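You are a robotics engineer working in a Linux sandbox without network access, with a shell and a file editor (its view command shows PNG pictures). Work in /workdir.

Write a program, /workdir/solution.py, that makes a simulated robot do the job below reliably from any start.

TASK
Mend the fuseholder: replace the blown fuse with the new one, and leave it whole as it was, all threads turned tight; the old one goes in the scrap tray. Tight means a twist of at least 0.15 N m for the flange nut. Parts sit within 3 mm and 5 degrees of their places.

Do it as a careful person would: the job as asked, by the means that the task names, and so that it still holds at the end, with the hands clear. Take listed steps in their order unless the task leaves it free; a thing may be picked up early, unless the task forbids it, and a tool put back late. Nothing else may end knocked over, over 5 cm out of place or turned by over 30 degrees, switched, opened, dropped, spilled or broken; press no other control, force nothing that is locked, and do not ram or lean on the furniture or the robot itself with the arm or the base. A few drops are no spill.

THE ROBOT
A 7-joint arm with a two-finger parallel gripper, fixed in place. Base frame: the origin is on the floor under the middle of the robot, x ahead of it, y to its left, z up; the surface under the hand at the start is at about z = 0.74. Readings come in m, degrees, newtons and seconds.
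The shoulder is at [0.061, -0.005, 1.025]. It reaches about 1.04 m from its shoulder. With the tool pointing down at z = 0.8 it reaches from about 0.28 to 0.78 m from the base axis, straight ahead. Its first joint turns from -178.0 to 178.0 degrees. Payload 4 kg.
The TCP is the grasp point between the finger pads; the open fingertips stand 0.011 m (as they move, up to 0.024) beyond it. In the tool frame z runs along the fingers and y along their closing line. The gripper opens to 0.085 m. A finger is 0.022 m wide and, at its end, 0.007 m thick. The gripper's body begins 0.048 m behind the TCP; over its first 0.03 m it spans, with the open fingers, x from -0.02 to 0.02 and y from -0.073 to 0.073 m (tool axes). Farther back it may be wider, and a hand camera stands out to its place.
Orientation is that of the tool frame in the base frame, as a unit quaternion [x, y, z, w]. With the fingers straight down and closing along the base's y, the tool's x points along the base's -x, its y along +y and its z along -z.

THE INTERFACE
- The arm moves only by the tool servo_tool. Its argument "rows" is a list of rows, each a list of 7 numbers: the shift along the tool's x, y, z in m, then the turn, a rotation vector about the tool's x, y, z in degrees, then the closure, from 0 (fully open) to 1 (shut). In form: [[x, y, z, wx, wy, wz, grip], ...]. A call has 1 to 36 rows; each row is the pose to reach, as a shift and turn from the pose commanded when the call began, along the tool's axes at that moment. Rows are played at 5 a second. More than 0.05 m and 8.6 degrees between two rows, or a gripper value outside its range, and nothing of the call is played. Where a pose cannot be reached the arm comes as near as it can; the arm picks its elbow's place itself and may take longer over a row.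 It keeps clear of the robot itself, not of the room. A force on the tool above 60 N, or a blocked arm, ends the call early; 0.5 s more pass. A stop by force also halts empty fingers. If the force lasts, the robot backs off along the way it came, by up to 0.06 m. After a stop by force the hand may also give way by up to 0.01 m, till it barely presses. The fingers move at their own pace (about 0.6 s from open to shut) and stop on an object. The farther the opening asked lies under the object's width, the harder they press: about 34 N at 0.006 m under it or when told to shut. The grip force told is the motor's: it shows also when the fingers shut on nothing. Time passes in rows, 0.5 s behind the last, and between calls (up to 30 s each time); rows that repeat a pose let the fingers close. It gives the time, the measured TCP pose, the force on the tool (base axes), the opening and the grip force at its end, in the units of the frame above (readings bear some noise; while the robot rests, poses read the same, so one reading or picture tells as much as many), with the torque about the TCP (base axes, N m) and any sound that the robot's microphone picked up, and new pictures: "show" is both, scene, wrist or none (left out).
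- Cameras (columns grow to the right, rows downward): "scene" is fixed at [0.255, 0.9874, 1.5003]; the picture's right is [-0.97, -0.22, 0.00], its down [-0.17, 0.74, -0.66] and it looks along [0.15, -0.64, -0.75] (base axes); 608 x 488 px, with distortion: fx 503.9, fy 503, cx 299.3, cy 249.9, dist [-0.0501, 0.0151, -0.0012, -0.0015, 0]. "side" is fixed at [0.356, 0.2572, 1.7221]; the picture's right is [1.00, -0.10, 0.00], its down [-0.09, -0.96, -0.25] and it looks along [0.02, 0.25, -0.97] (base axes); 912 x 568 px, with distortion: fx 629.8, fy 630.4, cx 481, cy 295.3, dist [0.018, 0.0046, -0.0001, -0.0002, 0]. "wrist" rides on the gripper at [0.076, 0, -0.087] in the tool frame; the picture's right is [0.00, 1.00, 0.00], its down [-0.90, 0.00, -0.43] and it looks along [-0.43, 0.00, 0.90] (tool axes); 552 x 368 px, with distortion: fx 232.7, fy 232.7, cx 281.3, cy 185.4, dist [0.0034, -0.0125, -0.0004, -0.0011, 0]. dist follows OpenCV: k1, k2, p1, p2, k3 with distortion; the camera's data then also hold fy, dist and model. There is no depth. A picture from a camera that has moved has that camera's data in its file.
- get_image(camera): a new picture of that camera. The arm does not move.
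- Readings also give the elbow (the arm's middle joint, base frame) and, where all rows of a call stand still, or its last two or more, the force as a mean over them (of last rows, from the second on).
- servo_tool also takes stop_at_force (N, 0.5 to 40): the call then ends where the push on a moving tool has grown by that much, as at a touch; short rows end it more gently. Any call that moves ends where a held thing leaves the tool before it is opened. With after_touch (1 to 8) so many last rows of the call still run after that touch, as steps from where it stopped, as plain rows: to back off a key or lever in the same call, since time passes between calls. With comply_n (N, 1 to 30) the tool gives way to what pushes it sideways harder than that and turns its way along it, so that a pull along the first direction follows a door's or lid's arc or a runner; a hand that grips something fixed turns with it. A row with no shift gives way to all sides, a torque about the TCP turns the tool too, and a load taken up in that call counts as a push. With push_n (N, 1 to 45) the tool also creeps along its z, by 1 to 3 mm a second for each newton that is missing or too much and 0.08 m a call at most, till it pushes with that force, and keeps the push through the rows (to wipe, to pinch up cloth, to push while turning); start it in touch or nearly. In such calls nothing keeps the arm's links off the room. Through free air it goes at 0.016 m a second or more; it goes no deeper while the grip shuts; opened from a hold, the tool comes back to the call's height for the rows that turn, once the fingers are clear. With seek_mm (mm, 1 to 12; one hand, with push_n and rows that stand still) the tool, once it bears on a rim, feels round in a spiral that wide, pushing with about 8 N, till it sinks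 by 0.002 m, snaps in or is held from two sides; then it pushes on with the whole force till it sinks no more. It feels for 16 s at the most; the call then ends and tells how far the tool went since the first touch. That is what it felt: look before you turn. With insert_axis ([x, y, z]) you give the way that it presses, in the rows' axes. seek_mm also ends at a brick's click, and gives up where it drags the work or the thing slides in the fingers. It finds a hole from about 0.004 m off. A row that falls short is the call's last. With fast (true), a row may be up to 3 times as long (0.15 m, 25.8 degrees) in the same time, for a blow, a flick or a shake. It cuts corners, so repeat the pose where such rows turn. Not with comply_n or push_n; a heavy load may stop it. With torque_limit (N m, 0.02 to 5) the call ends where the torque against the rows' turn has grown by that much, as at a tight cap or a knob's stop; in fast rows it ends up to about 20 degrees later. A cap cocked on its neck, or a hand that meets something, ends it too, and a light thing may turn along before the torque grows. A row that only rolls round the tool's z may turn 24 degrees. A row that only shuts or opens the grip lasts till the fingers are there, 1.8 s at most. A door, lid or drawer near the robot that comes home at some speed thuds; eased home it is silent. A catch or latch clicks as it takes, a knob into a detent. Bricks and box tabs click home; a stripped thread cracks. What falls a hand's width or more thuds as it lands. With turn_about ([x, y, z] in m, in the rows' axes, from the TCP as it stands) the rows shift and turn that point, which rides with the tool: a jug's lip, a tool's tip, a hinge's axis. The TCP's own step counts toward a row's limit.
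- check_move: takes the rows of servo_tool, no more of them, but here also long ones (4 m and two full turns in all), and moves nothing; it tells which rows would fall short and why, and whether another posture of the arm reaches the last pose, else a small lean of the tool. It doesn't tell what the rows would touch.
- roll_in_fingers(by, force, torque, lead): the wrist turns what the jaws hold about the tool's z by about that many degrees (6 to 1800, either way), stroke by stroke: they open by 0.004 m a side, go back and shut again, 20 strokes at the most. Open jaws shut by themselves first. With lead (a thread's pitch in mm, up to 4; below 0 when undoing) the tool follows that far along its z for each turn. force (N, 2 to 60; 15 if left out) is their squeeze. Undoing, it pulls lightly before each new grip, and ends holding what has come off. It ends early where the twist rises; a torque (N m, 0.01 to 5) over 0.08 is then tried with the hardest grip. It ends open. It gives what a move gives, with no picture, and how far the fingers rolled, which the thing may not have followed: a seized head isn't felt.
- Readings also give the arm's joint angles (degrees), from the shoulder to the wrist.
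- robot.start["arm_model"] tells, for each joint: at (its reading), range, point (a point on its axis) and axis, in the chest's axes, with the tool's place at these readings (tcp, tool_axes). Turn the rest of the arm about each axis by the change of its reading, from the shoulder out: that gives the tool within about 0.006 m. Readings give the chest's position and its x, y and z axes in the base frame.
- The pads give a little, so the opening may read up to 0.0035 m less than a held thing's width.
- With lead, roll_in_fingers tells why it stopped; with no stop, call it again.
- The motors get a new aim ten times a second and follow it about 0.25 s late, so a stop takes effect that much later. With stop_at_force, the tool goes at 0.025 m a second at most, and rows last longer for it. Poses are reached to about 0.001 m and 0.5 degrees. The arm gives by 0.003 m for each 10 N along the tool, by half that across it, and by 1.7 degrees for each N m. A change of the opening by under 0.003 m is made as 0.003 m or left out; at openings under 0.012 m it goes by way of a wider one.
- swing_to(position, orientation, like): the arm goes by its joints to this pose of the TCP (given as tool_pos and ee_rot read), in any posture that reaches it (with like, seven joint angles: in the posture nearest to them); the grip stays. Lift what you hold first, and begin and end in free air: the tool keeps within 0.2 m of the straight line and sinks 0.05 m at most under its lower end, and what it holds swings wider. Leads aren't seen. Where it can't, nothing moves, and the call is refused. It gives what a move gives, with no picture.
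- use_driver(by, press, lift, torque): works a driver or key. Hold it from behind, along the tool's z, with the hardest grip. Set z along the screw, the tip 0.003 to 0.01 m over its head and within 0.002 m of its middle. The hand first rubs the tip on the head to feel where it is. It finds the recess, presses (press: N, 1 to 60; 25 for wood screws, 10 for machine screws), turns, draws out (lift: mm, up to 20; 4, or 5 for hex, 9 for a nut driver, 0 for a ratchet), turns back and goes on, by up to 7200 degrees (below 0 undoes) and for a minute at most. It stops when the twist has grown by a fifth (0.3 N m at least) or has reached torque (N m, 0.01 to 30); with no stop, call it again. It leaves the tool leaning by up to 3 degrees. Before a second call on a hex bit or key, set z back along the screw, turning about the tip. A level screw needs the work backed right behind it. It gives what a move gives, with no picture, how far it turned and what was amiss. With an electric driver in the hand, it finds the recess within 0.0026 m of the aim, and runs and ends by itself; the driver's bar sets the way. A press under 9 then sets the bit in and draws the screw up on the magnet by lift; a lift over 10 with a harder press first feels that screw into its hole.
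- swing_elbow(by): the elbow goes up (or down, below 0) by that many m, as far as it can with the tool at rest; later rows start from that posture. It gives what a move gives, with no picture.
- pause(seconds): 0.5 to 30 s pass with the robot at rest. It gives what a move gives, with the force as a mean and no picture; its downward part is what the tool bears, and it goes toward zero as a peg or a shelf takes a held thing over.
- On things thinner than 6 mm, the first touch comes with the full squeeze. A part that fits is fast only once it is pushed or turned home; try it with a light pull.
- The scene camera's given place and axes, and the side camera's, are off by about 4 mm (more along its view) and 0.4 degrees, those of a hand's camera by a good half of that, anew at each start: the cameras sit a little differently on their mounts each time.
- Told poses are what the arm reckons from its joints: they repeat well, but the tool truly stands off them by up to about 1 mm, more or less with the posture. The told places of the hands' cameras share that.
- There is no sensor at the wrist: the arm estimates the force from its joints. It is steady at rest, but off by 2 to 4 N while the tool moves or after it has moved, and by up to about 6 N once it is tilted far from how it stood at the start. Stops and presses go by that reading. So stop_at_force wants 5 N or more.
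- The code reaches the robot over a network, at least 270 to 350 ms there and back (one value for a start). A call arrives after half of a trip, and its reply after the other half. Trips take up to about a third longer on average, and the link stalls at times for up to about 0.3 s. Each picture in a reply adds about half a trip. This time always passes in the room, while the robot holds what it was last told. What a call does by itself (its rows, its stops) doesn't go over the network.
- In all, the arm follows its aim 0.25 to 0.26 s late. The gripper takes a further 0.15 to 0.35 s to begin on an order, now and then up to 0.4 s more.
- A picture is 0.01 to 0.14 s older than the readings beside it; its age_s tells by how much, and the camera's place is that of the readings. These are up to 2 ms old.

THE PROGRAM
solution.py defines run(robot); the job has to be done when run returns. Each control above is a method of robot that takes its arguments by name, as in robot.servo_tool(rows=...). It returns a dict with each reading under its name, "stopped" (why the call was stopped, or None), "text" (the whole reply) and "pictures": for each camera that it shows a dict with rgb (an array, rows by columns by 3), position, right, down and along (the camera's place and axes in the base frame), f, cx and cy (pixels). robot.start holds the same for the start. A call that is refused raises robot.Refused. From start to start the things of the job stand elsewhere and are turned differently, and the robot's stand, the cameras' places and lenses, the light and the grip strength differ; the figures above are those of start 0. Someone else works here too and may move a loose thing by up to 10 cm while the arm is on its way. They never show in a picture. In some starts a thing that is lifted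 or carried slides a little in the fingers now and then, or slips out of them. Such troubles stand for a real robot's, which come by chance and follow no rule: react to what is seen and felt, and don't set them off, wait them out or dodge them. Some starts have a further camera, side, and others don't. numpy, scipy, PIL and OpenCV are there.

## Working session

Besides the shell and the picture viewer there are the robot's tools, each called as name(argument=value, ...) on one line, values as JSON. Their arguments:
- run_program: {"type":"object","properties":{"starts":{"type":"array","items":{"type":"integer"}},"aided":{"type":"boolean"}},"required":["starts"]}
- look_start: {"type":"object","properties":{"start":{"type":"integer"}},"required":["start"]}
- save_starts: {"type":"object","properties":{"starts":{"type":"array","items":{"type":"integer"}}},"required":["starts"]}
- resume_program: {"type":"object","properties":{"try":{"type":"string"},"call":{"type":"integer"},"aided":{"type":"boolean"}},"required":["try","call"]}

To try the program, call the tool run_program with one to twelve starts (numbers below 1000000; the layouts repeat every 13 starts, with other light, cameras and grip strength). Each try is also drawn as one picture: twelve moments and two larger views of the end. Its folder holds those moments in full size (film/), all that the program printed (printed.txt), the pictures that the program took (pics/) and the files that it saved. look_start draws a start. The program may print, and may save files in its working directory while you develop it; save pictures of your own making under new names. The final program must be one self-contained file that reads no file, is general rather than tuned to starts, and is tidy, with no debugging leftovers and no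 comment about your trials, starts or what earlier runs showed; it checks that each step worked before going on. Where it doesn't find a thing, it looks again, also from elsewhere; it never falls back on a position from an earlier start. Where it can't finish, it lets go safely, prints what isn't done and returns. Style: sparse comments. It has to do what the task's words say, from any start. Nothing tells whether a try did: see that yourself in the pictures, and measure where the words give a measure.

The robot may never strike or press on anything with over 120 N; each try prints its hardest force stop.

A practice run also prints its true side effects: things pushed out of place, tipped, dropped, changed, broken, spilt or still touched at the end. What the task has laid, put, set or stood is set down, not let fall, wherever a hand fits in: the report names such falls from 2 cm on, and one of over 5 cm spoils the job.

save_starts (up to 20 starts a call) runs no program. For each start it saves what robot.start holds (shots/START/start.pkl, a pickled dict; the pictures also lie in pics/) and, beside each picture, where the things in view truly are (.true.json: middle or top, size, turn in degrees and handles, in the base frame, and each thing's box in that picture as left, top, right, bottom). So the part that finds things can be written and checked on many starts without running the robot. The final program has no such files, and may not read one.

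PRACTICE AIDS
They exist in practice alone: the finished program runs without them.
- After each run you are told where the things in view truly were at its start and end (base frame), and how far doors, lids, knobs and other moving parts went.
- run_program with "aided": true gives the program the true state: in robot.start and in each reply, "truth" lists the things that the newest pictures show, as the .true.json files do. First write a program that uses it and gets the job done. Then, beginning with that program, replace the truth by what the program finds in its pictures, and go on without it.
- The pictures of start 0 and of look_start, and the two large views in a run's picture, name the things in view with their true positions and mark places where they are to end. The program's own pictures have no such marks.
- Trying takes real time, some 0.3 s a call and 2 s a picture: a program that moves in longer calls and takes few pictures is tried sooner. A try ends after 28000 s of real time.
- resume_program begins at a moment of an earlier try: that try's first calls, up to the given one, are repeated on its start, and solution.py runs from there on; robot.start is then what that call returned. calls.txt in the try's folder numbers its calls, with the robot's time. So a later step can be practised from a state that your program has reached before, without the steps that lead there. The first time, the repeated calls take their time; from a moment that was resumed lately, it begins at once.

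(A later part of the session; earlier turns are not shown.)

```bash
cd /workdir && ls && wc -l src/* && cat src/a_vision.py
```

```text
dev
pics
runs
shots
solution.py
src
start0
  183 src/a_vision.py
  121 src/b_parts.py
  104 src/c_hand.py
  393 src/d_job.py
  801 total
from dataclasses import dataclass, replace

import cv2
import numpy as np
from scipy.optimize import least_squares
from scipy.spatial.transform import Rotation as Rot

MM = 0.001
Z = np.array([0.0, 0.0, 1.0])

# Colour weightings, each higher on a part than beside it.
WARM = (1.0, 0.0, -1.0)
YELLOW = (-1.0, 2.0, -1.0)
RED = (1.0, -1.0, 0.0)
DARK = (-0.4, -0.3, -0.1)
GREY = (-1.3, 0.0, 1.5)


def heading(deg):
    return np.array([np.cos(np.radians(deg)), np.sin(np.radians(deg)), 0.0])


def azimuth(p):
    return float(np.degrees(np.arctan2(p[1], p[0])))


def wrap(angle, period=360.0):
    return (angle + period / 2) % period - period / 2


def nearest(angle, to, period=360.0):
    return to + wrap(angle - to, period)


def gap_between(p, q):
    return float(np.linalg.norm((p - q)[:2])) / MM


def box(u, v, length, width, top, bottom, tone, sides='nsew', step=2.0, trim=2.0):
    """Outline points of a block, in mm: u, v, outward normal, top, bottom, colour weighting."""
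    rows = []
    for side in sides:
        n = np.array({'n': (0, 1), 's': (0, -1), 'e': (1, 0), 'w': (-1, 0)}[side])
        half = (length if n[1] else width) / 2 - trim
        for t in np.linspace(-half, half, int(2 * half / step) + 1):
            rows.append((u + n[0] * length / 2 + abs(n[1]) * t, v + n[1] * width / 2 + abs(n[0]) * t, *n, top, bottom, *tone))
    return np.array(rows)


def ring(u, v, radius, top, bottom, tone, count=16):
    """Outline points of a disc, or of a hole where the radius is negative."""
    normals = [heading(a)[:2] for a in np.arange(count) * 360 / count]
    return np.array([(u + radius * n[0], v + radius * n[1], *n, top, bottom, *tone) for n in normals])


class Pose:
    """Place of a thing: the middle of its foot, and yaw, pitch and roll in degrees."""

    def __init__(self, p, yaw=0.0, pitch=0.0, roll=0.0):
        self.p, self.yaw, self.pitch, self.roll = np.array(p, float), float(yaw), float(pitch), float(roll)
        self.axes = Rot.from_euler('ZYX', [yaw, pitch, roll], degrees=True).as_matrix()

    def at(self, u=0.0, v=0.0, w=0.0):
        return self.p + self.axes @ (u, v, w) * MM

    def local(self, p):
        return (p - self.p) @ self.axes / MM

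    def vector(self):
        return np.r_[self.p / MM, self.yaw, self.pitch, self.roll]

    def shifted(self, u=0.0, v=0.0, w=0.0, *turn):
        return self @ Pose(np.array([u, v, w]) * MM, *turn)

    def raised(self, by):
        return Pose(self.p + by * MM * Z, self.yaw, self.pitch, self.roll)

    def way_to(self, other, pace, turn):
        a, b = self.vector(), other.vector()
        count = int(max(np.linalg.norm((b - a)[:3]) / pace, np.linalg.norm((b - a)[3:]) / turn)) + 1
        return [Pose(x[:3] * MM, *x[3:]) for x in np.linspace(a, b, count + 1)[1:]]

    def inverse(self):
        return Pose.of(-self.p @ self.axes, self.axes.T, -self.yaw)

    def __matmul__(self, other):
        return Pose.of(self.p + self.axes @ other.p, self.axes @ other.axes, self.yaw + other.yaw)

    @staticmethod
    def of(p, axes, rough_yaw):
        yaw, pitch, roll = Rot.from_matrix(axes).as_euler('ZYX', degrees=True)
        return Pose(p, nearest(yaw, rough_yaw), pitch, roll)


class View:
    def __init__(self, picture, mount=None):
        self.picture = picture
        self.rgb = picture['rgb'].astype(np.float32)
        self.axes = np.array([picture['right'], picture['down'], picture['along']], float)
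        self.eye = np.array(picture['position'], float)
        self.mount = np.zeros(6) if mount is None else mount
        self.clear = np.ones(self.rgb.shape[:2], np.float32)

    def project(self, points, mount=None):
        mount = self.mount if mount is None else mount
        q = (points - self.eye) @ self.axes.T
        q = q + np.cross(np.radians(mount[3:]), q) + mount[:3] * MM
        depth = np.maximum(q[..., 2], 1e-3)
        x, y = np.clip(q[..., 0] / depth, -1.5, 1.5), np.clip(q[..., 1] / depth, -1.2, 1.2)
        cam = self.picture
        k1, k2, p1, p2, k3 = cam.get('dist', np.zeros(5))
        r = x * x + y * y
        gain = 1 + r * (k1 + r * (k2 + r * k3))
        col = cam['f'] * (x * gain + 2 * p1 * x * y + p2 * (r + 2 * x * x)) + cam['cx']
        row = cam.get('fy', cam['f']) * (y * gain + p1 * (r + 2 * y * y) + 2 * p2 * x * y) + cam['cy']
        return np.stack([col, row], -1)

    def sample(self, image, pixels):
        flat = pixels.reshape(len(pixels), -1, 2).astype(np.float32)
        return cv2.remap(image, flat, None, cv2.INTER_LINEAR).reshape(pixels.shape[:-1] + image.shape[2:])

    def edges(self, model, pose, reach):
        """Model points, the picture's edge nearest to each, its normal, and how many points were in sight."""
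        normal = np.c_[model[:, 2:4], np.zeros(len(model))]
        local = np.c_[model[:, :2], model[:, 4]]
        wall_shows = np.sum((pose.local(self.eye) - local) * normal, 1) > 0
        local[wall_shows, 2] = model[wall_shows, 5]
        at, out, along = (self.project(pose.p + (local + d) @ pose.axes.T * MM) for d in (0, normal, np.cross(Z, normal)))
        along = (along - at) / (np.linalg.norm(along - at, axis=1, keepdims=True) + 1e-9)
        across = along[:, ::-1] * (1, -1)
        across *= np.sign(np.sum((out - at) * across, 1))[:, None]
        steps = np.arange(-reach - 1.5, reach + 1.6, 0.5)
        grid = (at[:, None, None] + steps[:, None, None] * across[:, None, None]
                + np.array([-1.0, 0.0, 1.0])[:, None] * along[:, None, None])
        in_sight = self.sample(self.clear, grid).min((1, 2)) > 0.99
        colours = self.sample(self.rgb, grid).mean(2)
        tone = np.einsum('nsc,nc->ns', colours, model[:, 6:]) / (colours.mean((1, 2))[:, None] + 20)
        fall = tone[:, :-4] - tone[:, 4:]
        best = 1 + np.argmax(fall[:, 1:-1], 1)
        before, peak, after = (fall[np.arange(len(best)), best + k] for k in (-1, 0, 1))
        shift = steps[best + 2] + 0.25 * (after - before) / np.maximum(2 * peak - before - after, 1e-6)
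        good = in_sight & (peak > 0.07) & (peak >= before) & (peak >= after)
        return local[good], (at + shift[:, None] * across)[good], across[good], int(in_sight.sum())


def fit(sights, start, slack, reaches=(8, 4, 2, 2), mount=None):
    """Fits outlines (view, model) to their pictures; slack is the doubt along and about the thing's axes.

    A given mount is fitted too, in place. Returns the pose and the share of the outline that agrees.
    """
    spread = np.r_[slack, [] if mount is None else [2.5] * 3 + [0.3] * 3]
    x, pose = np.r_[np.zeros(6), [] if mount is None else mount], start

    def misses(x):
        p, axes = start.at(*x[:3]), start.axes @ Rot.from_euler('ZYX', x[3:6], degrees=True).as_matrix()
        return np.concatenate([
            np.sum((view.project(p + local @ axes.T * MM, None if mount is None else x[6:]) - seen) * across, 1)
            for (view, _), (local, seen, across, _) in zip(sights, found)])

    for reach in reaches:
        found = [view.edges(model, pose, reach) for view, model in sights]
        for scale in (reach, reach / 2, reach / 4):
            weight = 1 / np.sqrt(1 + (misses(x) / scale) ** 2)
            x = least_squares(lambda x: np.r_[weight * misses(x), x / spread], x, method='lm', max_nfev=40).x
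        pose = start.shifted(*x[:6])
        if mount is not None:
            mount[:] = x[6:]
    return pose, np.sum(np.abs(misses(x)) < 1.0) / max(sum(f[3] for f in found), len(sights[0][1]) / 4)


def hand_shadow(view, hand, opening, load=()):
    """Pixels that the hand itself, and the corners of its load, may cover."""
    hidden = np.zeros(view.rgb.shape[:2], np.uint8)
    gap, tip = max(opening / 2 - 0.5, 0), 11 * (opening / 85) ** 2 - 26
    blocks = [[(u, v, w) for u in (-20, 20) for v in (-60, 60) for w in (46, 75)], *load]
    for side in (-1, 1):
        for half, outline in ((12, ((gap, tip), (gap + 10, tip), (gap, 35), (gap + 20, 10))),
                              (14, ((gap + 4, tip + 40), (gap + 22, tip + 40), (gap, 55), (70, 50), (70, 70)))):
            blocks.append([(u, side * v, w) for u in (-half, half) for v, w in outline])
    for corners in blocks:
        pixels = view.project(np.array([hand.at(*corner) for corner in corners]))
        cv2.fillConvexPoly(hidden, cv2.convexHull(np.int32(np.round(pixels))), 1)
    return hidden > 0
```

```bash
cd /workdir && cat src/b_parts.py src/c_hand.py
```

```text
def ramp(x, low, high):
    return np.clip((x - low) / (high - low), 0, 1)


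def shades(rgb):
    r, g, b = np.moveaxis(np.log(rgb + 8), -1, 0)
    red, warm = ramp(r - g, 0.55, 0.75), ramp(r - b, 0.15, 0.35)
    tan = warm * (1 - red)
    return {'red': red, 'not red': 1 - red, 'tan': tan, 'not tan': 1 - tan,
            'grey': (1 - warm) * ramp(g, 3.2, 3.7), 'yellow': ramp(2 * g - r - b, 0.2, 0.4)}


def level_grid(centre, radius, extent, cell, avoid):
    half = int((radius / MM + extent) / cell) + 1
    ticks = np.arange(-half, half + 1) * cell * MM
    grid = centre + np.dstack([*np.meshgrid(ticks, ticks), np.zeros((len(ticks),) * 2)])
    allowed = np.linalg.norm(grid - centre, axis=-1) <= radius
    for pose, length, width in avoid:
        allowed &= np.any(np.abs(pose.local(grid)[..., :2]) > (length / 2, width / 2), -1)
    return ticks, grid, allowed


def match(view, part, centre, radius, avoid=()):
    """Best match of a part's outline on the level of centre, whatever it lies on, as (score, pose)."""
    outline, cell = part.outline, part.cell / 2
    pad = int(np.hypot(*outline[:, :2].T).max() / cell) + 2
    _, grid, allowed = level_grid(centre, radius, pad * cell, cell, avoid)
    looks, which = np.unique(outline[:, [4, 6, 7, 8]], axis=0, return_inverse=True)
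    slopes = []
    for height, *tone in looks:
        pixels = view.project(grid + height * MM * Z)
        colours = cv2.GaussianBlur(view.sample(view.rgb, pixels), (0, 0), 1.0)
        fall = -np.array(np.gradient(colours @ np.float32(tone))[::-1]) / (colours.mean(-1) + 20)
        slopes.append(np.float32(fall / (np.hypot(*fall) + 0.03) * view.sample(view.clear, pixels)))
    best = 0.0, None
    for yaw in np.arange(0, part.period, part.notch / 2):
        turn = np.array([heading(yaw)[:2], heading(yaw + 90)[:2]])
        cols, rows = np.int32(np.round(outline[:, :2] @ turn / cell)).T + pad
        kernels = np.zeros((len(looks), 2 * pad + 1, 2 * pad + 1, 2), np.float32)
        np.add.at(kernels, (which.ravel(), rows, cols), outline[:, 2:4] @ turn / len(outline))
        score = allowed * sum(cv2.filter2D(slope[k], -1, kernel[..., k]) for slope, kernel in zip(slopes, kernels) for k in (0, 1))
        if score.max() > best[0]:
            best = float(score.max()), Pose(grid[np.unravel_index(np.argmax(score), score.shape)], yaw)
    return best


def search(view, part, centre, radius, avoid=()):
    """Best match of a part's coloured patches on the level of centre, as (score, pose)."""
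    extent = max(np.hypot(abs(u) + l / 2, abs(v) + w / 2) for _, u, v, _, l, w, _ in part.patches)
    ticks, grid, allowed = level_grid(centre, radius, extent, part.cell, avoid)
    half = len(ticks) // 2
    maps = {'allowed': np.float32(allowed)}
    for height in {patch[3] for patch in part.patches}:
        pixels = view.project(grid + height * MM * Z)
        seen, known = shades(view.sample(view.rgb, pixels)), view.sample(view.clear, pixels)
        for shade, *_ in filter(lambda patch: patch[3] == height, part.patches):
            maps[shade, height] = seen[shade] * known + (0.8 if shade.startswith('not') else 0.4) * (1 - known)
    best = 0.0, None
    for yaw in np.arange(0, part.period, part.notch):
        turn = cv2.getRotationMatrix2D((half, half), float(yaw), 1)
        turned = {key: cv2.warpAffine(image, turn, grid.shape[:2]) for key, image in maps.items()}
        score = turned['allowed']
        for shade, u, v, height, length, width, weight in part.patches:
            share = cv2.blur(turned[shade, height], [2 * int(size / part.cell / 2) + 1 for size in (length, width)])
            score *= np.roll(np.maximum(share, 0) ** weight, (-round(v / part.cell), -round(u / part.cell)), (0, 1))
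        if score.max() > best[0]:
            rows, cols = np.nonzero(score >= 0.99 * score.max())
            pick = np.argsort(rows + cols)[len(rows) // 2]
            best = float(score.max()), Pose(centre + ticks[cols[pick]] * heading(yaw) + ticks[rows[pick]] * heading(yaw + 90), yaw)
    return best


def surround(shade, height, length, width, band=8):
    return ([(shade, 0, s * (width + band) / 2, height, length, band, 1) for s in (-1, 1)]
            + [(shade, s * (length + band) / 2, 0, height, band, width, 0.5) for s in (-1, 1)])


@dataclass(eq=False)
class Part:
    """Shape of a thing in mm, from the middle of its foot. A patch is (shade, u, v, height, length, width, weight)."""
    name: str
    patches: list
    outline: np.ndarray = None
    cell: float = 3.0
    notch: float = 6.0
    period: float = 180.0
    size: tuple = ()
    grip: float = 0.0

    @property
    def width(self):
        return self.size[1]

    @property
    def round(self):
        return self.period == 1


BOARD = Part('board', [('tan', 0, s * 42, 0, 285, 24, 1) for s in (-1, 1)] + [('yellow', 0, -41, 0, 100, 14, 0.5)] + surround('not tan', 0, 320, 140),
             np.vstack([box(0, 0, 298.5, 119, 0, -14, WARM, step=5), box(0, -41, 110.2, 22.4, 0, 0, YELLOW, step=3)]),
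             cell=5, notch=4, period=360)
BASE = np.vstack([box(0, 0, 116.6, 42.6, 11, 0, DARK, 'ns', step=3)] + [box(0, s * 14, 116.6, 14, 11, 0, DARK, 'ew') for s in (-1, 1)])
TRAY = Part('scrap tray', [('red', 0, 0, 15, 120, 75, 1)] + surround('not red', 15, 142, 97),
            box(0, 0, 130, 85, 22, 8, RED, step=4, trim=12), cell=4, size=(130, 85, 22))
DRIVER = Part('nut driver', [('yellow', 0, 0, h, 14, 14, 1) for h in (80, 100, 118)] + [('tan', 0, 0, 20, 40, 40, 1)], cell=4, period=1)
COVER = Part('cover', [('tan', 0, 0, 36, 110, 36, 2)] + surround('not tan', 36, 125, 50),
             np.vstack([box(0, 0, 116.5, 42.6, 36, 36, WARM, 'ns', step=3), box(0, 0, 116.5, 42.6, 36, 36, WARM, 'ew', step=1.5)]),
             size=(117, 43.3, 36), grip=32)
BLADES = np.vstack([box(0, 0, 81.8, 18.6, 4, 2.5, WARM, 'ew', step=1.5)] + [box(s * 28, 0, 26, 18.6, 4, 2.5, WARM, 'ns') for s in (-1, 1)]
                   + [ring(s * 31, 0, -3.6, 4, 2.5, WARM) for s in (-1, 1)])
WINDOW = np.vstack([box(0, 0, 25.8, 10.6, 14, 14, DARK, 'ns')] + [box(0, s * 3.5, 25.8, 3.6, 14, 14, DARK, 'ew', 0.5, 1) for s in (-1, 1)])
NEW_FUSE = Part('new fuse', [('tan', s * 30, 0, 4, 16, 12, 1) for s in (-1, 1)] + [('grey', 0, 0, 8, 26, 22, 0.3)]
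                + [('not tan', s * 36, t * 18, 4, 28, 8, 1) for s in (-1, 1) for t in (-1, 1)]
                + [('not tan', s * 50, 0, 4, 8, 26, 1) for s in (-1, 1)],
                np.vstack([BLADES, WINDOW]), cell=2, notch=10, size=(82, 22.1, 14), grip=27)
NUT = Part('nut', [],
           np.vstack([ring(0, 0, 3, 10.5, 10.5, DARK, 24), ring(0, 0, 5.3, 10.5, 10.5, GREY, 18), ring(0, 0, 7, 1.5, 0, GREY, 18)]),
           cell=1.2, period=1, size=(14, 10.0, 10.5), grip=29)
NUTS = {-1: replace(NUT, name='left nut'), 1: replace(NUT, name='right nut')}
OLD_FUSE = Part('blown fuse', [('tan', s * 30, 0, 4, 16, 12, 1) for s in (-1, 1)] + [('not tan', 0, 0, 14, 24, 16, 0.5)] + NEW_FUSE.patches[3:],
                BLADES, cell=2, notch=10, size=(82, 22.1, 14), grip=27)
MIRROR = np.array([-1.0, 1.0, -1.0])
SPAN = 85.0
TIP = 24.2
REACH = 0.724


class Trouble(Exception):
    """A step did not work."""


class Dropped(Trouble):
    """The held thing left the fingers."""


class Hand:
    """The gripper. Its poses have u away from the camera, v along the closing line and w up the fingers."""

    def __init__(self, robot):
        self.robot, self.mount = robot, np.zeros(6)
        self.held = self.hold = None
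        self.snapped = False
        self.read(robot.start)
        self.aim, self.gap = self.pose, min(self.opening, SPAN)
        self.eye = self.pose.local(robot.start['pictures']['wrist']['position'])
        joints, tcp = np.array(robot.start['arm_model']['point']), robot.start['arm_model']['tcp']
        self.shoulder = robot.start['chest position'] + joints[1] @ np.array(robot.start['chest axes'])
        self.wrist = np.linalg.norm(joints[5] - tcp) / MM

    def read(self, reply):
        self.reply, self.opening = reply, reply['opening'] / MM
        self.snapped |= 'snap' in reply['text']
        p = np.array(reply['tool_pos'])
        self.pose = Pose.of(p, Rot.from_quat(reply['ee_rot']).as_matrix() * MIRROR, azimuth(p) - 180 + reply['joint angles'][6])

    def reachable(self, pose):
        """The pose, leaning outward as far as the arm's reach demands."""
        axis = heading(azimuth(pose.p - self.shoulder) - 90)
        for lean in np.arange(0, 25, 0.25):
            leant = Pose.of(pose.p, Rot.from_rotvec(lean * axis, degrees=True).as_matrix() @ pose.axes, pose.yaw)
            if np.linalg.norm(leant.at(w=self.wrist) - self.shoulder) <= REACH:
                break
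        return leant

    def play(self, steps, pivot=None, **options):
        """Plays (pose, opening) steps and tells whether they ran to their end."""
        anchor, back, rows = np.zeros(3) if pivot is None else pivot, self.aim.inverse(), []
        for pose, gap in steps:
            step = back @ pose
            turn = Rot.from_matrix(step.axes).as_rotvec(degrees=True)
            rows.append(np.r_[(step.at(*anchor) - anchor * MM) * MIRROR, turn * MIRROR, 1 - gap / SPAN].round(7).tolist())
        if pivot is not None:
            options['turn_about'] = (pivot * MM * MIRROR).tolist()
        self.read(self.robot.servo_tool(rows=rows, **options))
        whole = not self.reply['stopped'] and 'out of reach' not in self.reply['text']
        self.aim, self.gap = steps[-1][0] if whole else self.pose, steps[-1][1]
        if self.held and self.opening < self.held.width - 4:
            raise Dropped(f'the {self.held.name} slipped out')
        return whole

    def follow(self, poses, pace=30.0, **options):
        steps, last = [], self.aim
        for pose in map(self.reachable, poses):
            steps += [(between, self.gap) for between in last.way_to(pose, pace, 8)]
            last = pose
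        return all(self.play(steps[i:i + 20], **options) for i in range(0, len(steps), 20))

    def move(self, *poses, pace=30.0):
        if not self.follow(poses, pace):
            raise Trouble(f'a move ended early ({self.reply["stopped"] or "out of reach"})')

    def rise(self, by, pace=10.0):
        self.move(self.aim.raised(by), pace=pace)

    def feel(self, pose, force=6.0, pace=3.0):
        """Moves gently and tells whether something was touched on the way."""
        return not self.follow([pose], pace, stop_at_force=force)

    def jaws(self, gap):
        self.play([(self.aim, gap)])

    def twist(self, pivot, steps):
        """Plays (turn, rise, opening) steps about a line along the fingers, pivot mm ahead of them."""
        poses = [(self.aim.shifted(pivot, 0, rise, turn).shifted(-pivot), gap) for turn, rise, gap in steps]
        if not self.play(poses, np.array([pivot, 0.0, 0.0])):
            raise Trouble(f'a turn ended early ({self.reply["stopped"] or "out of reach"})')

    def look(self):
        self.play([(self.aim, self.gap)], show='wrist')
        self.aim = self.pose
        view = View(dict(self.reply['pictures']['wrist'], position=self.pose.at(*self.eye)), self.mount)
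        load = [[self.hold.at(*(np.add(self.held.size, 6) * (u, v, w))) / MM for u in (-0.5, 0.5) for v in (-0.5, 0.5) for w in (0, 1)]] if self.held else []
        view.clear[hand_shadow(view, self.pose, self.opening, load)] = 0
        return view

    def thing(self):
        return self.pose @ self.hold

    def placing(self, pose):
        """The hand's pose that brings the held thing to the given one."""
        return pose @ self.hold.inverse()

    def let_go(self, gap):
        self.held = None
        self.jaws(gap)
```

```bash
cd /workdir && cat src/d_job.py
```

```text
TABLE = 0.74
FOUND = 0.4

# Heights in mm over the board's top, and places along it.
TABLE_TOP, TRAY_FLOOR, COVER_SEAT, FUSE_SEAT, NUT_START, NUT_TOP, COVER_TOP = -15.0, -11.0, 10.0, 19.0, 29.4, 34.0, 46.0
STUD = 31.0
LOW_GRIP = 53.8
OFF_CENTRE = 5.0
NUT_GAP = 16.0
HOVER = 45.0
NUDGES = [(0, 0), (0, 0), (1.2, 0), (-1.2, 0), (0, 1.2), (0, -1.2), (2.4, 0), (-2.4, 0)]


class Job:
    def __init__(self, robot):
        self.robot, self.hand = robot, Hand(robot)
        self.board = self.holder = self.driver = self.cover_top = None
        self.sights, self.places = [], {}

    def fixed_views(self):
        return [View(self.robot.get_image(camera=name)['pictures'][name]) for name in self.robot.start['pictures'] if name != 'wrist']

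    def find_board(self, fixed):
        hand, centre = self.hand, np.array([0.4, 0.0, TABLE - TABLE_TOP * MM])
        score, board = max((search(view, BOARD, centre, 0.75) for view in fixed), key=lambda hit: hit[0])
        for bearing in (0, 45, 90, -45, -90):
            if score < FOUND:
                hand.move(Pose(0.42 * heading(bearing) + 1.08 * Z, bearing - 30))
                score, board = search(hand.look(), BOARD, centre, 0.75)
        if score < FOUND:
            raise Trouble('the board is not in sight')
        return board

    def adopt(self, board):
        self.board = board
        self.holder = Pose(board.p, nearest(board.yaw, azimuth(board.p) - 90, 180))

    def survey(self):
        """Finds the board, and the wrist camera's true seat from several views of it."""
        hand, fixed, self.sights = self.hand, self.fixed_views(), []
        self.adopt(self.find_board(fixed))
        self.driver = self.sight(DRIVER, fixed)
        hand.jaws(SPAN)
        for v, w, turn in ((-150, 225, 0), (-50, 145, -90), (-40, 135, -180), (-20, 135, 0)):
            hand.move(self.holder.shifted(0, v, w, turn))
            view = hand.look()
            if not self.sights:
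                self.adopt(search(view, BOARD, self.board.p, 0.06)[1] or self.board)
            self.sights.append((view, BOARD.outline))
            board, share = fit(self.sights, self.board, (10, 10, 2, 4, 0.05, 0.05), mount=hand.mount)
            self.adopt(board)
        if share < 0.55:
            raise Trouble('the board does not match its pictures')
        hand.jaws(0)
        self.cover_top = self.probe(0, COVER_TOP)
        if abs(self.cover_top - self.holder.at(w=COVER_TOP)[2]) > 5 * MM:
            raise Trouble('the cover is not at the height that the pictures gave')
        self.refit(Pose([*board.p[:2], self.cover_top - COVER_TOP * MM], board.yaw))
        for part in (TRAY, NEW_FUSE):
            self.places[part] = self.sight(part, [view for view, _ in self.sights[:3]]) or self.sight(part, fixed)

    def refit(self, board):
        self.adopt(fit(self.sights, board, (3, 3, 0.05, 1, 0.05, 0.05), (3, 2), self.hand.mount)[0])

    def sight(self, part, views):
        """Where on the table these views show the part best, if at all."""
        finder, avoid = search if part.patches else match, [(self.holder, 300, 120), *self.taken(part)]
        hits = [finder(view, part, self.holder.at(0, -80, TABLE_TOP), 0.5, avoid) for view in views]
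        score, pose = max(hits, key=lambda hit: hit[0])
        return pose if score >= FOUND else None

    def taken(self, part):
        """Where the part can't be: on other parts, or back at the leaflet, whose drawings look like it."""
        others = [(pose, *other.size[:2]) for other, pose in self.places.items() if pose and other is not part and other is not TRAY]
        return others + [(self.holder.shifted(0, 660), 2000, 1000)]

    def probe(self, u, height):
        """Height of the fingertips where they touch the holder."""
        self.travel(self.holder.shifted(u, 0, height + TIP + 8))
        if not self.lower(self.holder.shifted(u, 0, height + TIP - 10), pace=2):
            raise Trouble('nothing was there to touch')
        top = self.hand.pose.p[2] - TIP * MM
        self.hand.rise(12)
        return top

    def lower(self, pose, pace=3.0):
        """Goes down to pose and tells whether something stopped the hand; a stop that doesn't repeat is no touch."""
        for _ in range(4):
            before = self.hand.pose.p[2]
            if not self.hand.feel(pose, pace=pace):
                return False
            if before - self.hand.pose.p[2] < 0.7 * MM:
                break
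        return True

    def floor(self, p):
        """Lowest height at which the TCP passes over p."""
        hand = self.hand
        u, v, _ = np.abs(self.holder.local(p))
        if self.driver and gap_between(p, self.driver.p) < 100:
            clear = 125
        elif not hand.held:
            clear = 60
        else:
            clear = 46 if np.hypot(max(u - 130, 0), max(v - 25, 0)) < 75 else 28
        return self.holder.p[2] + clear * MM + (-hand.hold.p[2] if hand.held else TIP * MM)

    def travel(self, goal):
        """Goes up, across and down to goal."""
        start, way = self.hand.aim, []
        if gap_between(start.p, goal.p) > 6 or abs(goal.yaw - start.yaw) > 6:
            way = [pose.raised(max(self.floor(pose.p) - pose.p[2], 0) / MM) for pose in [start, *start.way_to(goal, 25, 7)]]
        self.hand.move(*way, goal)

    def room(self, pose):
        """How far the gripper's body and camera stay from the nut driver, in mm, up to what is plenty."""
        if not self.driver:
            return 35.0
        gaps = [gap_between(pose.at(u, v), self.driver.p) - radius for u, v, radius in ((-76, 0, 35), (0, -55, 25), (0, 0, 40), (0, 55, 25))]
        return min(min(gaps) - 17, 35.0)

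    def facing(self, pose, period=180):
        """The same pose, turned by whole periods to suit the wrist's range, the driver and a view from the robot's side."""
        bearing = azimuth(pose.p)
        yaws = [yaw for yaw in pose.yaw + period * np.arange(-720 // period, 720 // period) if -338 < yaw - bearing < -22]
        return max((Pose(pose.p, yaw) for yaw in yaws), key=lambda p: self.room(p) - abs(p.yaw - bearing + 90) / 30)

    def spot(self, view, part, guess, radius):
        """The part's pose in a near view, or None."""
        for finder in (search, match) if part.patches else (match,):
            _, rough = finder(view, part, guess.p, radius, self.taken(part))
            if rough is not None:
                pose, share = fit([(view, part.outline)], rough, (5, 5, 0.2, 0.01 if part.round else 6, 0.05, 0.05), (5, 3, 2))
                if share > 0.65:
                    return Pose([*pose.p[:2], guess.p[2]], guess.yaw if part.round else nearest(pose.yaw, guess.yaw, 180))
        return None

    def seek(self, part):
        """Looks for a part that isn't where it was, first from the hand and then from the fixed cameras."""
        hand, near = self.hand, self.places.get(part)
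        centre, height = near.p if near else self.holder.at(0, -100), self.holder.at(w=150)[2]
        for turn in (0, -90, -180):
            self.travel(Pose([*centre[:2], height], self.holder.yaw + turn))
            pose = self.sight(part, [hand.look()])
            if pose:
                return pose
        pose = self.sight(part, self.fixed_views())
        if pose is None:
            raise Trouble(f'the {part.name} is not in sight')
        return pose

    def locate(self, part, height, ahead=0.0):
        """Looks from close above until the part is found at rest under the hand."""
        self.places[part] = self.places.get(part) or self.seek(part)
        for _ in range(6):
            guess = self.facing(self.places[part], 60 if part.round else 180)
            self.travel(guess.shifted(-ahead, 0, height))
            view = self.hand.look()
            seen = self.spot(view, part, guess, 0.03) or self.spot(view, part, guess, 0.12)
            self.places[part] = seen or self.seek(part)
            if seen and gap_between(seen.p, guess.p) < 5 and abs(seen.yaw - guess.yaw) < 6:
                return seen
        raise Trouble(f'the {part.name} could not be located')

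    def grasp(self, part, pose, height, ahead=0.0):
        """Takes the part, which lies under the open hand."""
        hand = self.hand
        grip = pose.shifted(-ahead, 0, height)
        hand.move(grip.raised((hand.aim.p[2] - grip.p[2]) / MM))
        if self.lower(grip, pace=5):
            raise Trouble(f'the fingers met something beside the {part.name}')
        hand.jaws(0)
        if not -1.5 < hand.opening - part.width < (0.9 if part.round else 1.5):
            hand.jaws(part.width + 16)
            raise Trouble(f'the {part.name} was not gripped squarely')
        hold = hand.pose.inverse() @ pose
        hand.held, hand.hold = part, Pose(hold.p * (1, 0, 1), 0, hold.pitch)

    def fetch(self, part, ahead=0.0):
        self.hand.jaws(part.width + 20)
        self.grasp(part, self.locate(part, part.grip + HOVER, ahead), part.grip, ahead)
        self.hand.rise(15, pace=5)
        self.check_hold()

    def check_hold(self):
        """Looks whether the held part has slid in the fingers."""
        hand = self.hand
        view = hand.look()
        view.clear[:] = 1
        part, believed = hand.held, hand.thing()
        seen, share = fit([(view, part.outline)], believed, (3, 0.2, 3, 0.2, 0.01 if part.round else 4, 0.2), (6, 4, 2, 2))
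        slide = (believed.inverse() @ seen).vector()
        if share > 0.45 and not part.round and (abs(slide[0]) > 1.2 or abs(slide[2]) > 2 or abs(slide[4]) > 2.5):
            hand.hold = hand.pose.inverse() @ seen

    def set_down(self, pose):
        """Lowers the held part until it rests at pose, and lets go of it."""
        hand, part = self.hand, self.hand.held
        self.travel(hand.placing(pose).raised(14))
        touched = self.lower(hand.placing(pose).raised(-8))
        if not touched or hand.thing().p[2] - pose.p[2] > 9 * MM:
            raise Trouble(f'the {part.name} found no rest')
        hand.let_go(part.width + 13)
        self.places[part] = pose
        hand.rise(HOVER)

    def insert(self, seat, lift, slack):
        """Lowers the held part on to its seat; lift clears what it may catch on, and slack tells caught from seated."""
        hand = self.hand
        self.travel(hand.placing(seat).raised(lift))
        for nudge in NUDGES:
            self.check_hold()
            target = hand.placing(seat.shifted(*nudge))
            hand.move(target.raised(lift - 2))
            if self.lower(target.raised(-8), pace=2) and hand.thing().p[2] - seat.p[2] < slack * MM:
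                return
            hand.rise(lift - (hand.thing().p[2] - seat.p[2]) / MM)
        raise Trouble(f'the {hand.held.name} did not go on')

    def parking(self, part):
        """A free place to put a part by."""
        if part.round:
            return self.holder.shifted(85 if part is NUTS[1] else -85, -36)

        def merit(spot):
            gaps = [np.linalg.norm(np.maximum(np.abs(spot.local(pose.at(*point[:2]))[:2]) - (59, 22), 0))
                    for other, pose in self.places.items() if pose and other is not part for point in other.outline[::4]]
            return min(gaps + [45]) - gap_between(spot.p, self.holder.p) / 20
        return max((self.holder.shifted(u, v, TABLE_TOP) for v in (-115, -145, -175) for u in range(-120, 121, 40)), key=merit)

    def lift_out(self, part, seat, height, by):
        """Takes a part straight up off the holder, or from where it has fallen since."""
        if part in self.places:
            return self.fetch(part)
        self.hand.jaws(part.width + 18)
        self.travel(seat.raised(height + HOVER))
        self.hand.look()
        self.grasp(part, seat, height)
        self.hand.rise(by, pace=4)

    def take_cover_off(self):
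        self.lift_out(COVER, self.holder.shifted(w=COVER_SEAT), COVER.grip, 15)
        self.set_down(self.parking(COVER))
        self.hand.jaws(SPAN)
        for v, turn in ((-30, -90), (0, 0)):
            self.travel(self.holder.shifted(0, v, 85, turn))
            self.sights.append((self.hand.look(), np.vstack([BOARD.outline, BASE])))
        self.refit(self.board)

    def strokes(self, side, turn, rise, count):
        """Turns the nut a flat at a time; the fingers have no room for more beside the fuse."""
        steps = []
        for k in range(count):
            start, end = k * rise, (k + 1) * rise
            steps += [(0, start, 0)] + [(turn * j / 3, end, 0) for j in (1, 2, 3, 3)] + [(turn * j / 3, end, NUT_GAP) for j in (3, 2, 1, 0, 0)]
        self.hand.twist(-side * OFF_CENTRE, steps)

    def nut_grip(self, side, height, turn):
        return self.holder.shifted(side * STUD, 0, height, turn).shifted(side * OFF_CENTRE)

    def comes_up(self):
        """Pulls lightly on the gripped nut and tells whether it follows."""
        hand = self.hand
        before = hand.pose.p[2]
        hand.rise(5)
        if hand.pose.p[2] - before > 3 * MM:
            return True
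        hand.rise(-5)
        return False

    def unscrew(self, side):
        hand, high = self.hand, NUT_START + NUT.grip
        hand.jaws(NUT_GAP)
        self.travel(self.nut_grip(side, LOW_GRIP + 18, -30))
        hand.look()
        if self.lower(self.nut_grip(side, LOW_GRIP, -30), pace=4) and hand.pose.p[2] > self.holder.at(w=LOW_GRIP + 1.5)[2]:
            raise Trouble('the fingers did not get down beside the nut')
        for _ in range(10):
            self.strokes(side, 60, (high - LOW_GRIP) / 33, 3)
        for _ in range(20):
            hand.twist(-side * OFF_CENTRE, [(turn, 0, 0) for turn in (0, 20, 40, 60)])
            if abs(hand.opening - NUT.width) > 2:
                raise Trouble('the nut is not between the fingers')
            if self.comes_up():
                hand.held, hand.hold = NUTS[side], Pose(np.array([-side * OFF_CENTRE, 0, -NUT.grip]) * MM)
                return hand.rise(8, pace=4)
            hand.twist(-side * OFF_CENTRE, [(turn, 0, NUT_GAP) for turn in (0, -20, -40, -60)])
        raise Trouble('the nut does not come off')

    def take_nut_off(self, side):
        if NUTS[side] in self.places:
            self.fetch(NUTS[side], -side * OFF_CENTRE)
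        else:
            self.unscrew(side)
        self.set_down(self.parking(NUTS[side]))

    def scrap_old_fuse(self):
        self.locate(TRAY, 130)
        self.lift_out(OLD_FUSE, self.holder.shifted(w=FUSE_SEAT), OLD_FUSE.grip + 2, 22)
        tray = self.facing(self.locate(TRAY, 90))
        spots = [tray.shifted(0, v, TRAY_FLOOR - TABLE_TOP, turn) for v in (0, -8, 8) for turn in (0, -15, 15)]
        self.set_down(max(spots, key=self.room))

    def fit_new_fuse(self):
        hand, seat = self.hand, self.holder.shifted(w=FUSE_SEAT)
        self.fetch(NEW_FUSE)
        self.insert(seat, 22, 6)
        hand.let_go(NEW_FUSE.width + 13)
        self.places[NEW_FUSE] = seat
        hand.rise(HOVER)

    def put_nut_on(self, side):
        hand = self.hand
        self.fetch(NUTS[side], -side * OFF_CENTRE)
        self.insert(self.holder.shifted(side * STUD, 0, NUT_START, 30), 14, 2.5)
        hand.twist(-side * OFF_CENTRE, [(0, -2.5, 0)] + [(-20 * j, -2.5, 0) for j in (1, 2, 3, 3)] + [(-60, 0, 0)])
        if self.comes_up():
            raise Trouble('the thread did not take')
        hand.let_go(NUT_GAP)
        del self.places[NUTS[side]]
        hand.move(self.nut_grip(side, NUT_START + NUT.grip - 1, 30))
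        for _ in range(10):
            self.strokes(side, -60, -0.12, 3)

    def tighten(self, side):
        """Turns on until the nut wedges the squeezing fingers apart, which takes well over the twist asked for."""
        hand, narrowest = self.hand, NUT.width + 0.2
        for _ in range(15):
            hand.move(self.nut_grip(side, LOW_GRIP, 30))
            for turn in (0, -15, -15, -15, -15):
                hand.twist(-side * OFF_CENTRE, [(turn, 0, 0)])
                narrowest = min(narrowest, hand.opening)
                if turn and hand.opening > narrowest + 0.55:
                    hand.jaws(NUT_GAP)
                    hand.rise(25)
                    hand.jaws(0)
                    if self.probe(side * STUD, NUT_TOP) > self.holder.at(w=NUT_TOP + 1.5)[2]:
                        raise Trouble('the nut is stiff but not down')
                    return
            hand.twist(-side * OFF_CENTRE, [(turn, 0, NUT_GAP) for turn in (0, 20, 40, 60)])
        raise Trouble('the nut does not come tight')

    def put_cover_on(self):
        hand, seat = self.hand, self.holder.shifted(w=COVER_SEAT)
        self.fetch(COVER)
        hand.snapped = False
        self.insert(seat.raised(1), 32, 4.5)
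        hand.let_go(COVER.width + 17)
        self.places[COVER] = seat
        hand.rise(HOVER)
        hand.jaws(0)
        self.travel(self.holder.shifted(w=COVER_TOP + TIP + 6))
        for force in (28, 38):
            if not hand.snapped:
                hand.feel(self.holder.shifted(w=COVER_TOP + TIP - 25), force=force, pace=2)
                hand.move(self.holder.shifted(w=COVER_TOP + TIP + 6))
        if self.probe(0, COVER_TOP) > self.cover_top + (1.5 if hand.snapped else 0.4) * MM:
            raise Trouble('the cover did not snap home')

    def recover(self, trouble):
        """Brings the hand up and empty after a trouble."""
        hand, part = self.hand, self.hand.held
        if isinstance(trouble, Dropped):
            under = hand.thing()
            on_board = np.all(np.abs(self.holder.local(under.p)[:2]) < (150, 60))
            self.places[part] = Pose([*under.p[:2], self.holder.at(w=0 if on_board else TABLE_TOP)[2]], under.yaw)
            hand.held = None
        elif part:
            hand.rise(15)
            self.set_down(self.parking(part))
        hand.jaws(max(hand.gap, hand.opening + 6))
        hand.rise(30)


def run(robot):
    job = Job(robot)
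    steps = [(job.survey,), (job.take_cover_off,), (job.take_nut_off, -1), (job.take_nut_off, 1), (job.scrap_old_fuse,), (job.fit_new_fuse,),
             (job.put_nut_on, -1), (job.tighten, -1), (job.put_nut_on, 1), (job.tighten, 1), (job.put_cover_on,)]
    for step, *args in steps:
        for _ in range(3):
            try:
                step(*args)
                break
            except Trouble as trouble:
                print('Trouble:', trouble)
                try:
                    job.recover(trouble)
                except Trouble as more:
                    print('Trouble:', more)
        else:
            print('Not done:', step.__name__)
            return
    job.hand.rise(60, pace=30)
```

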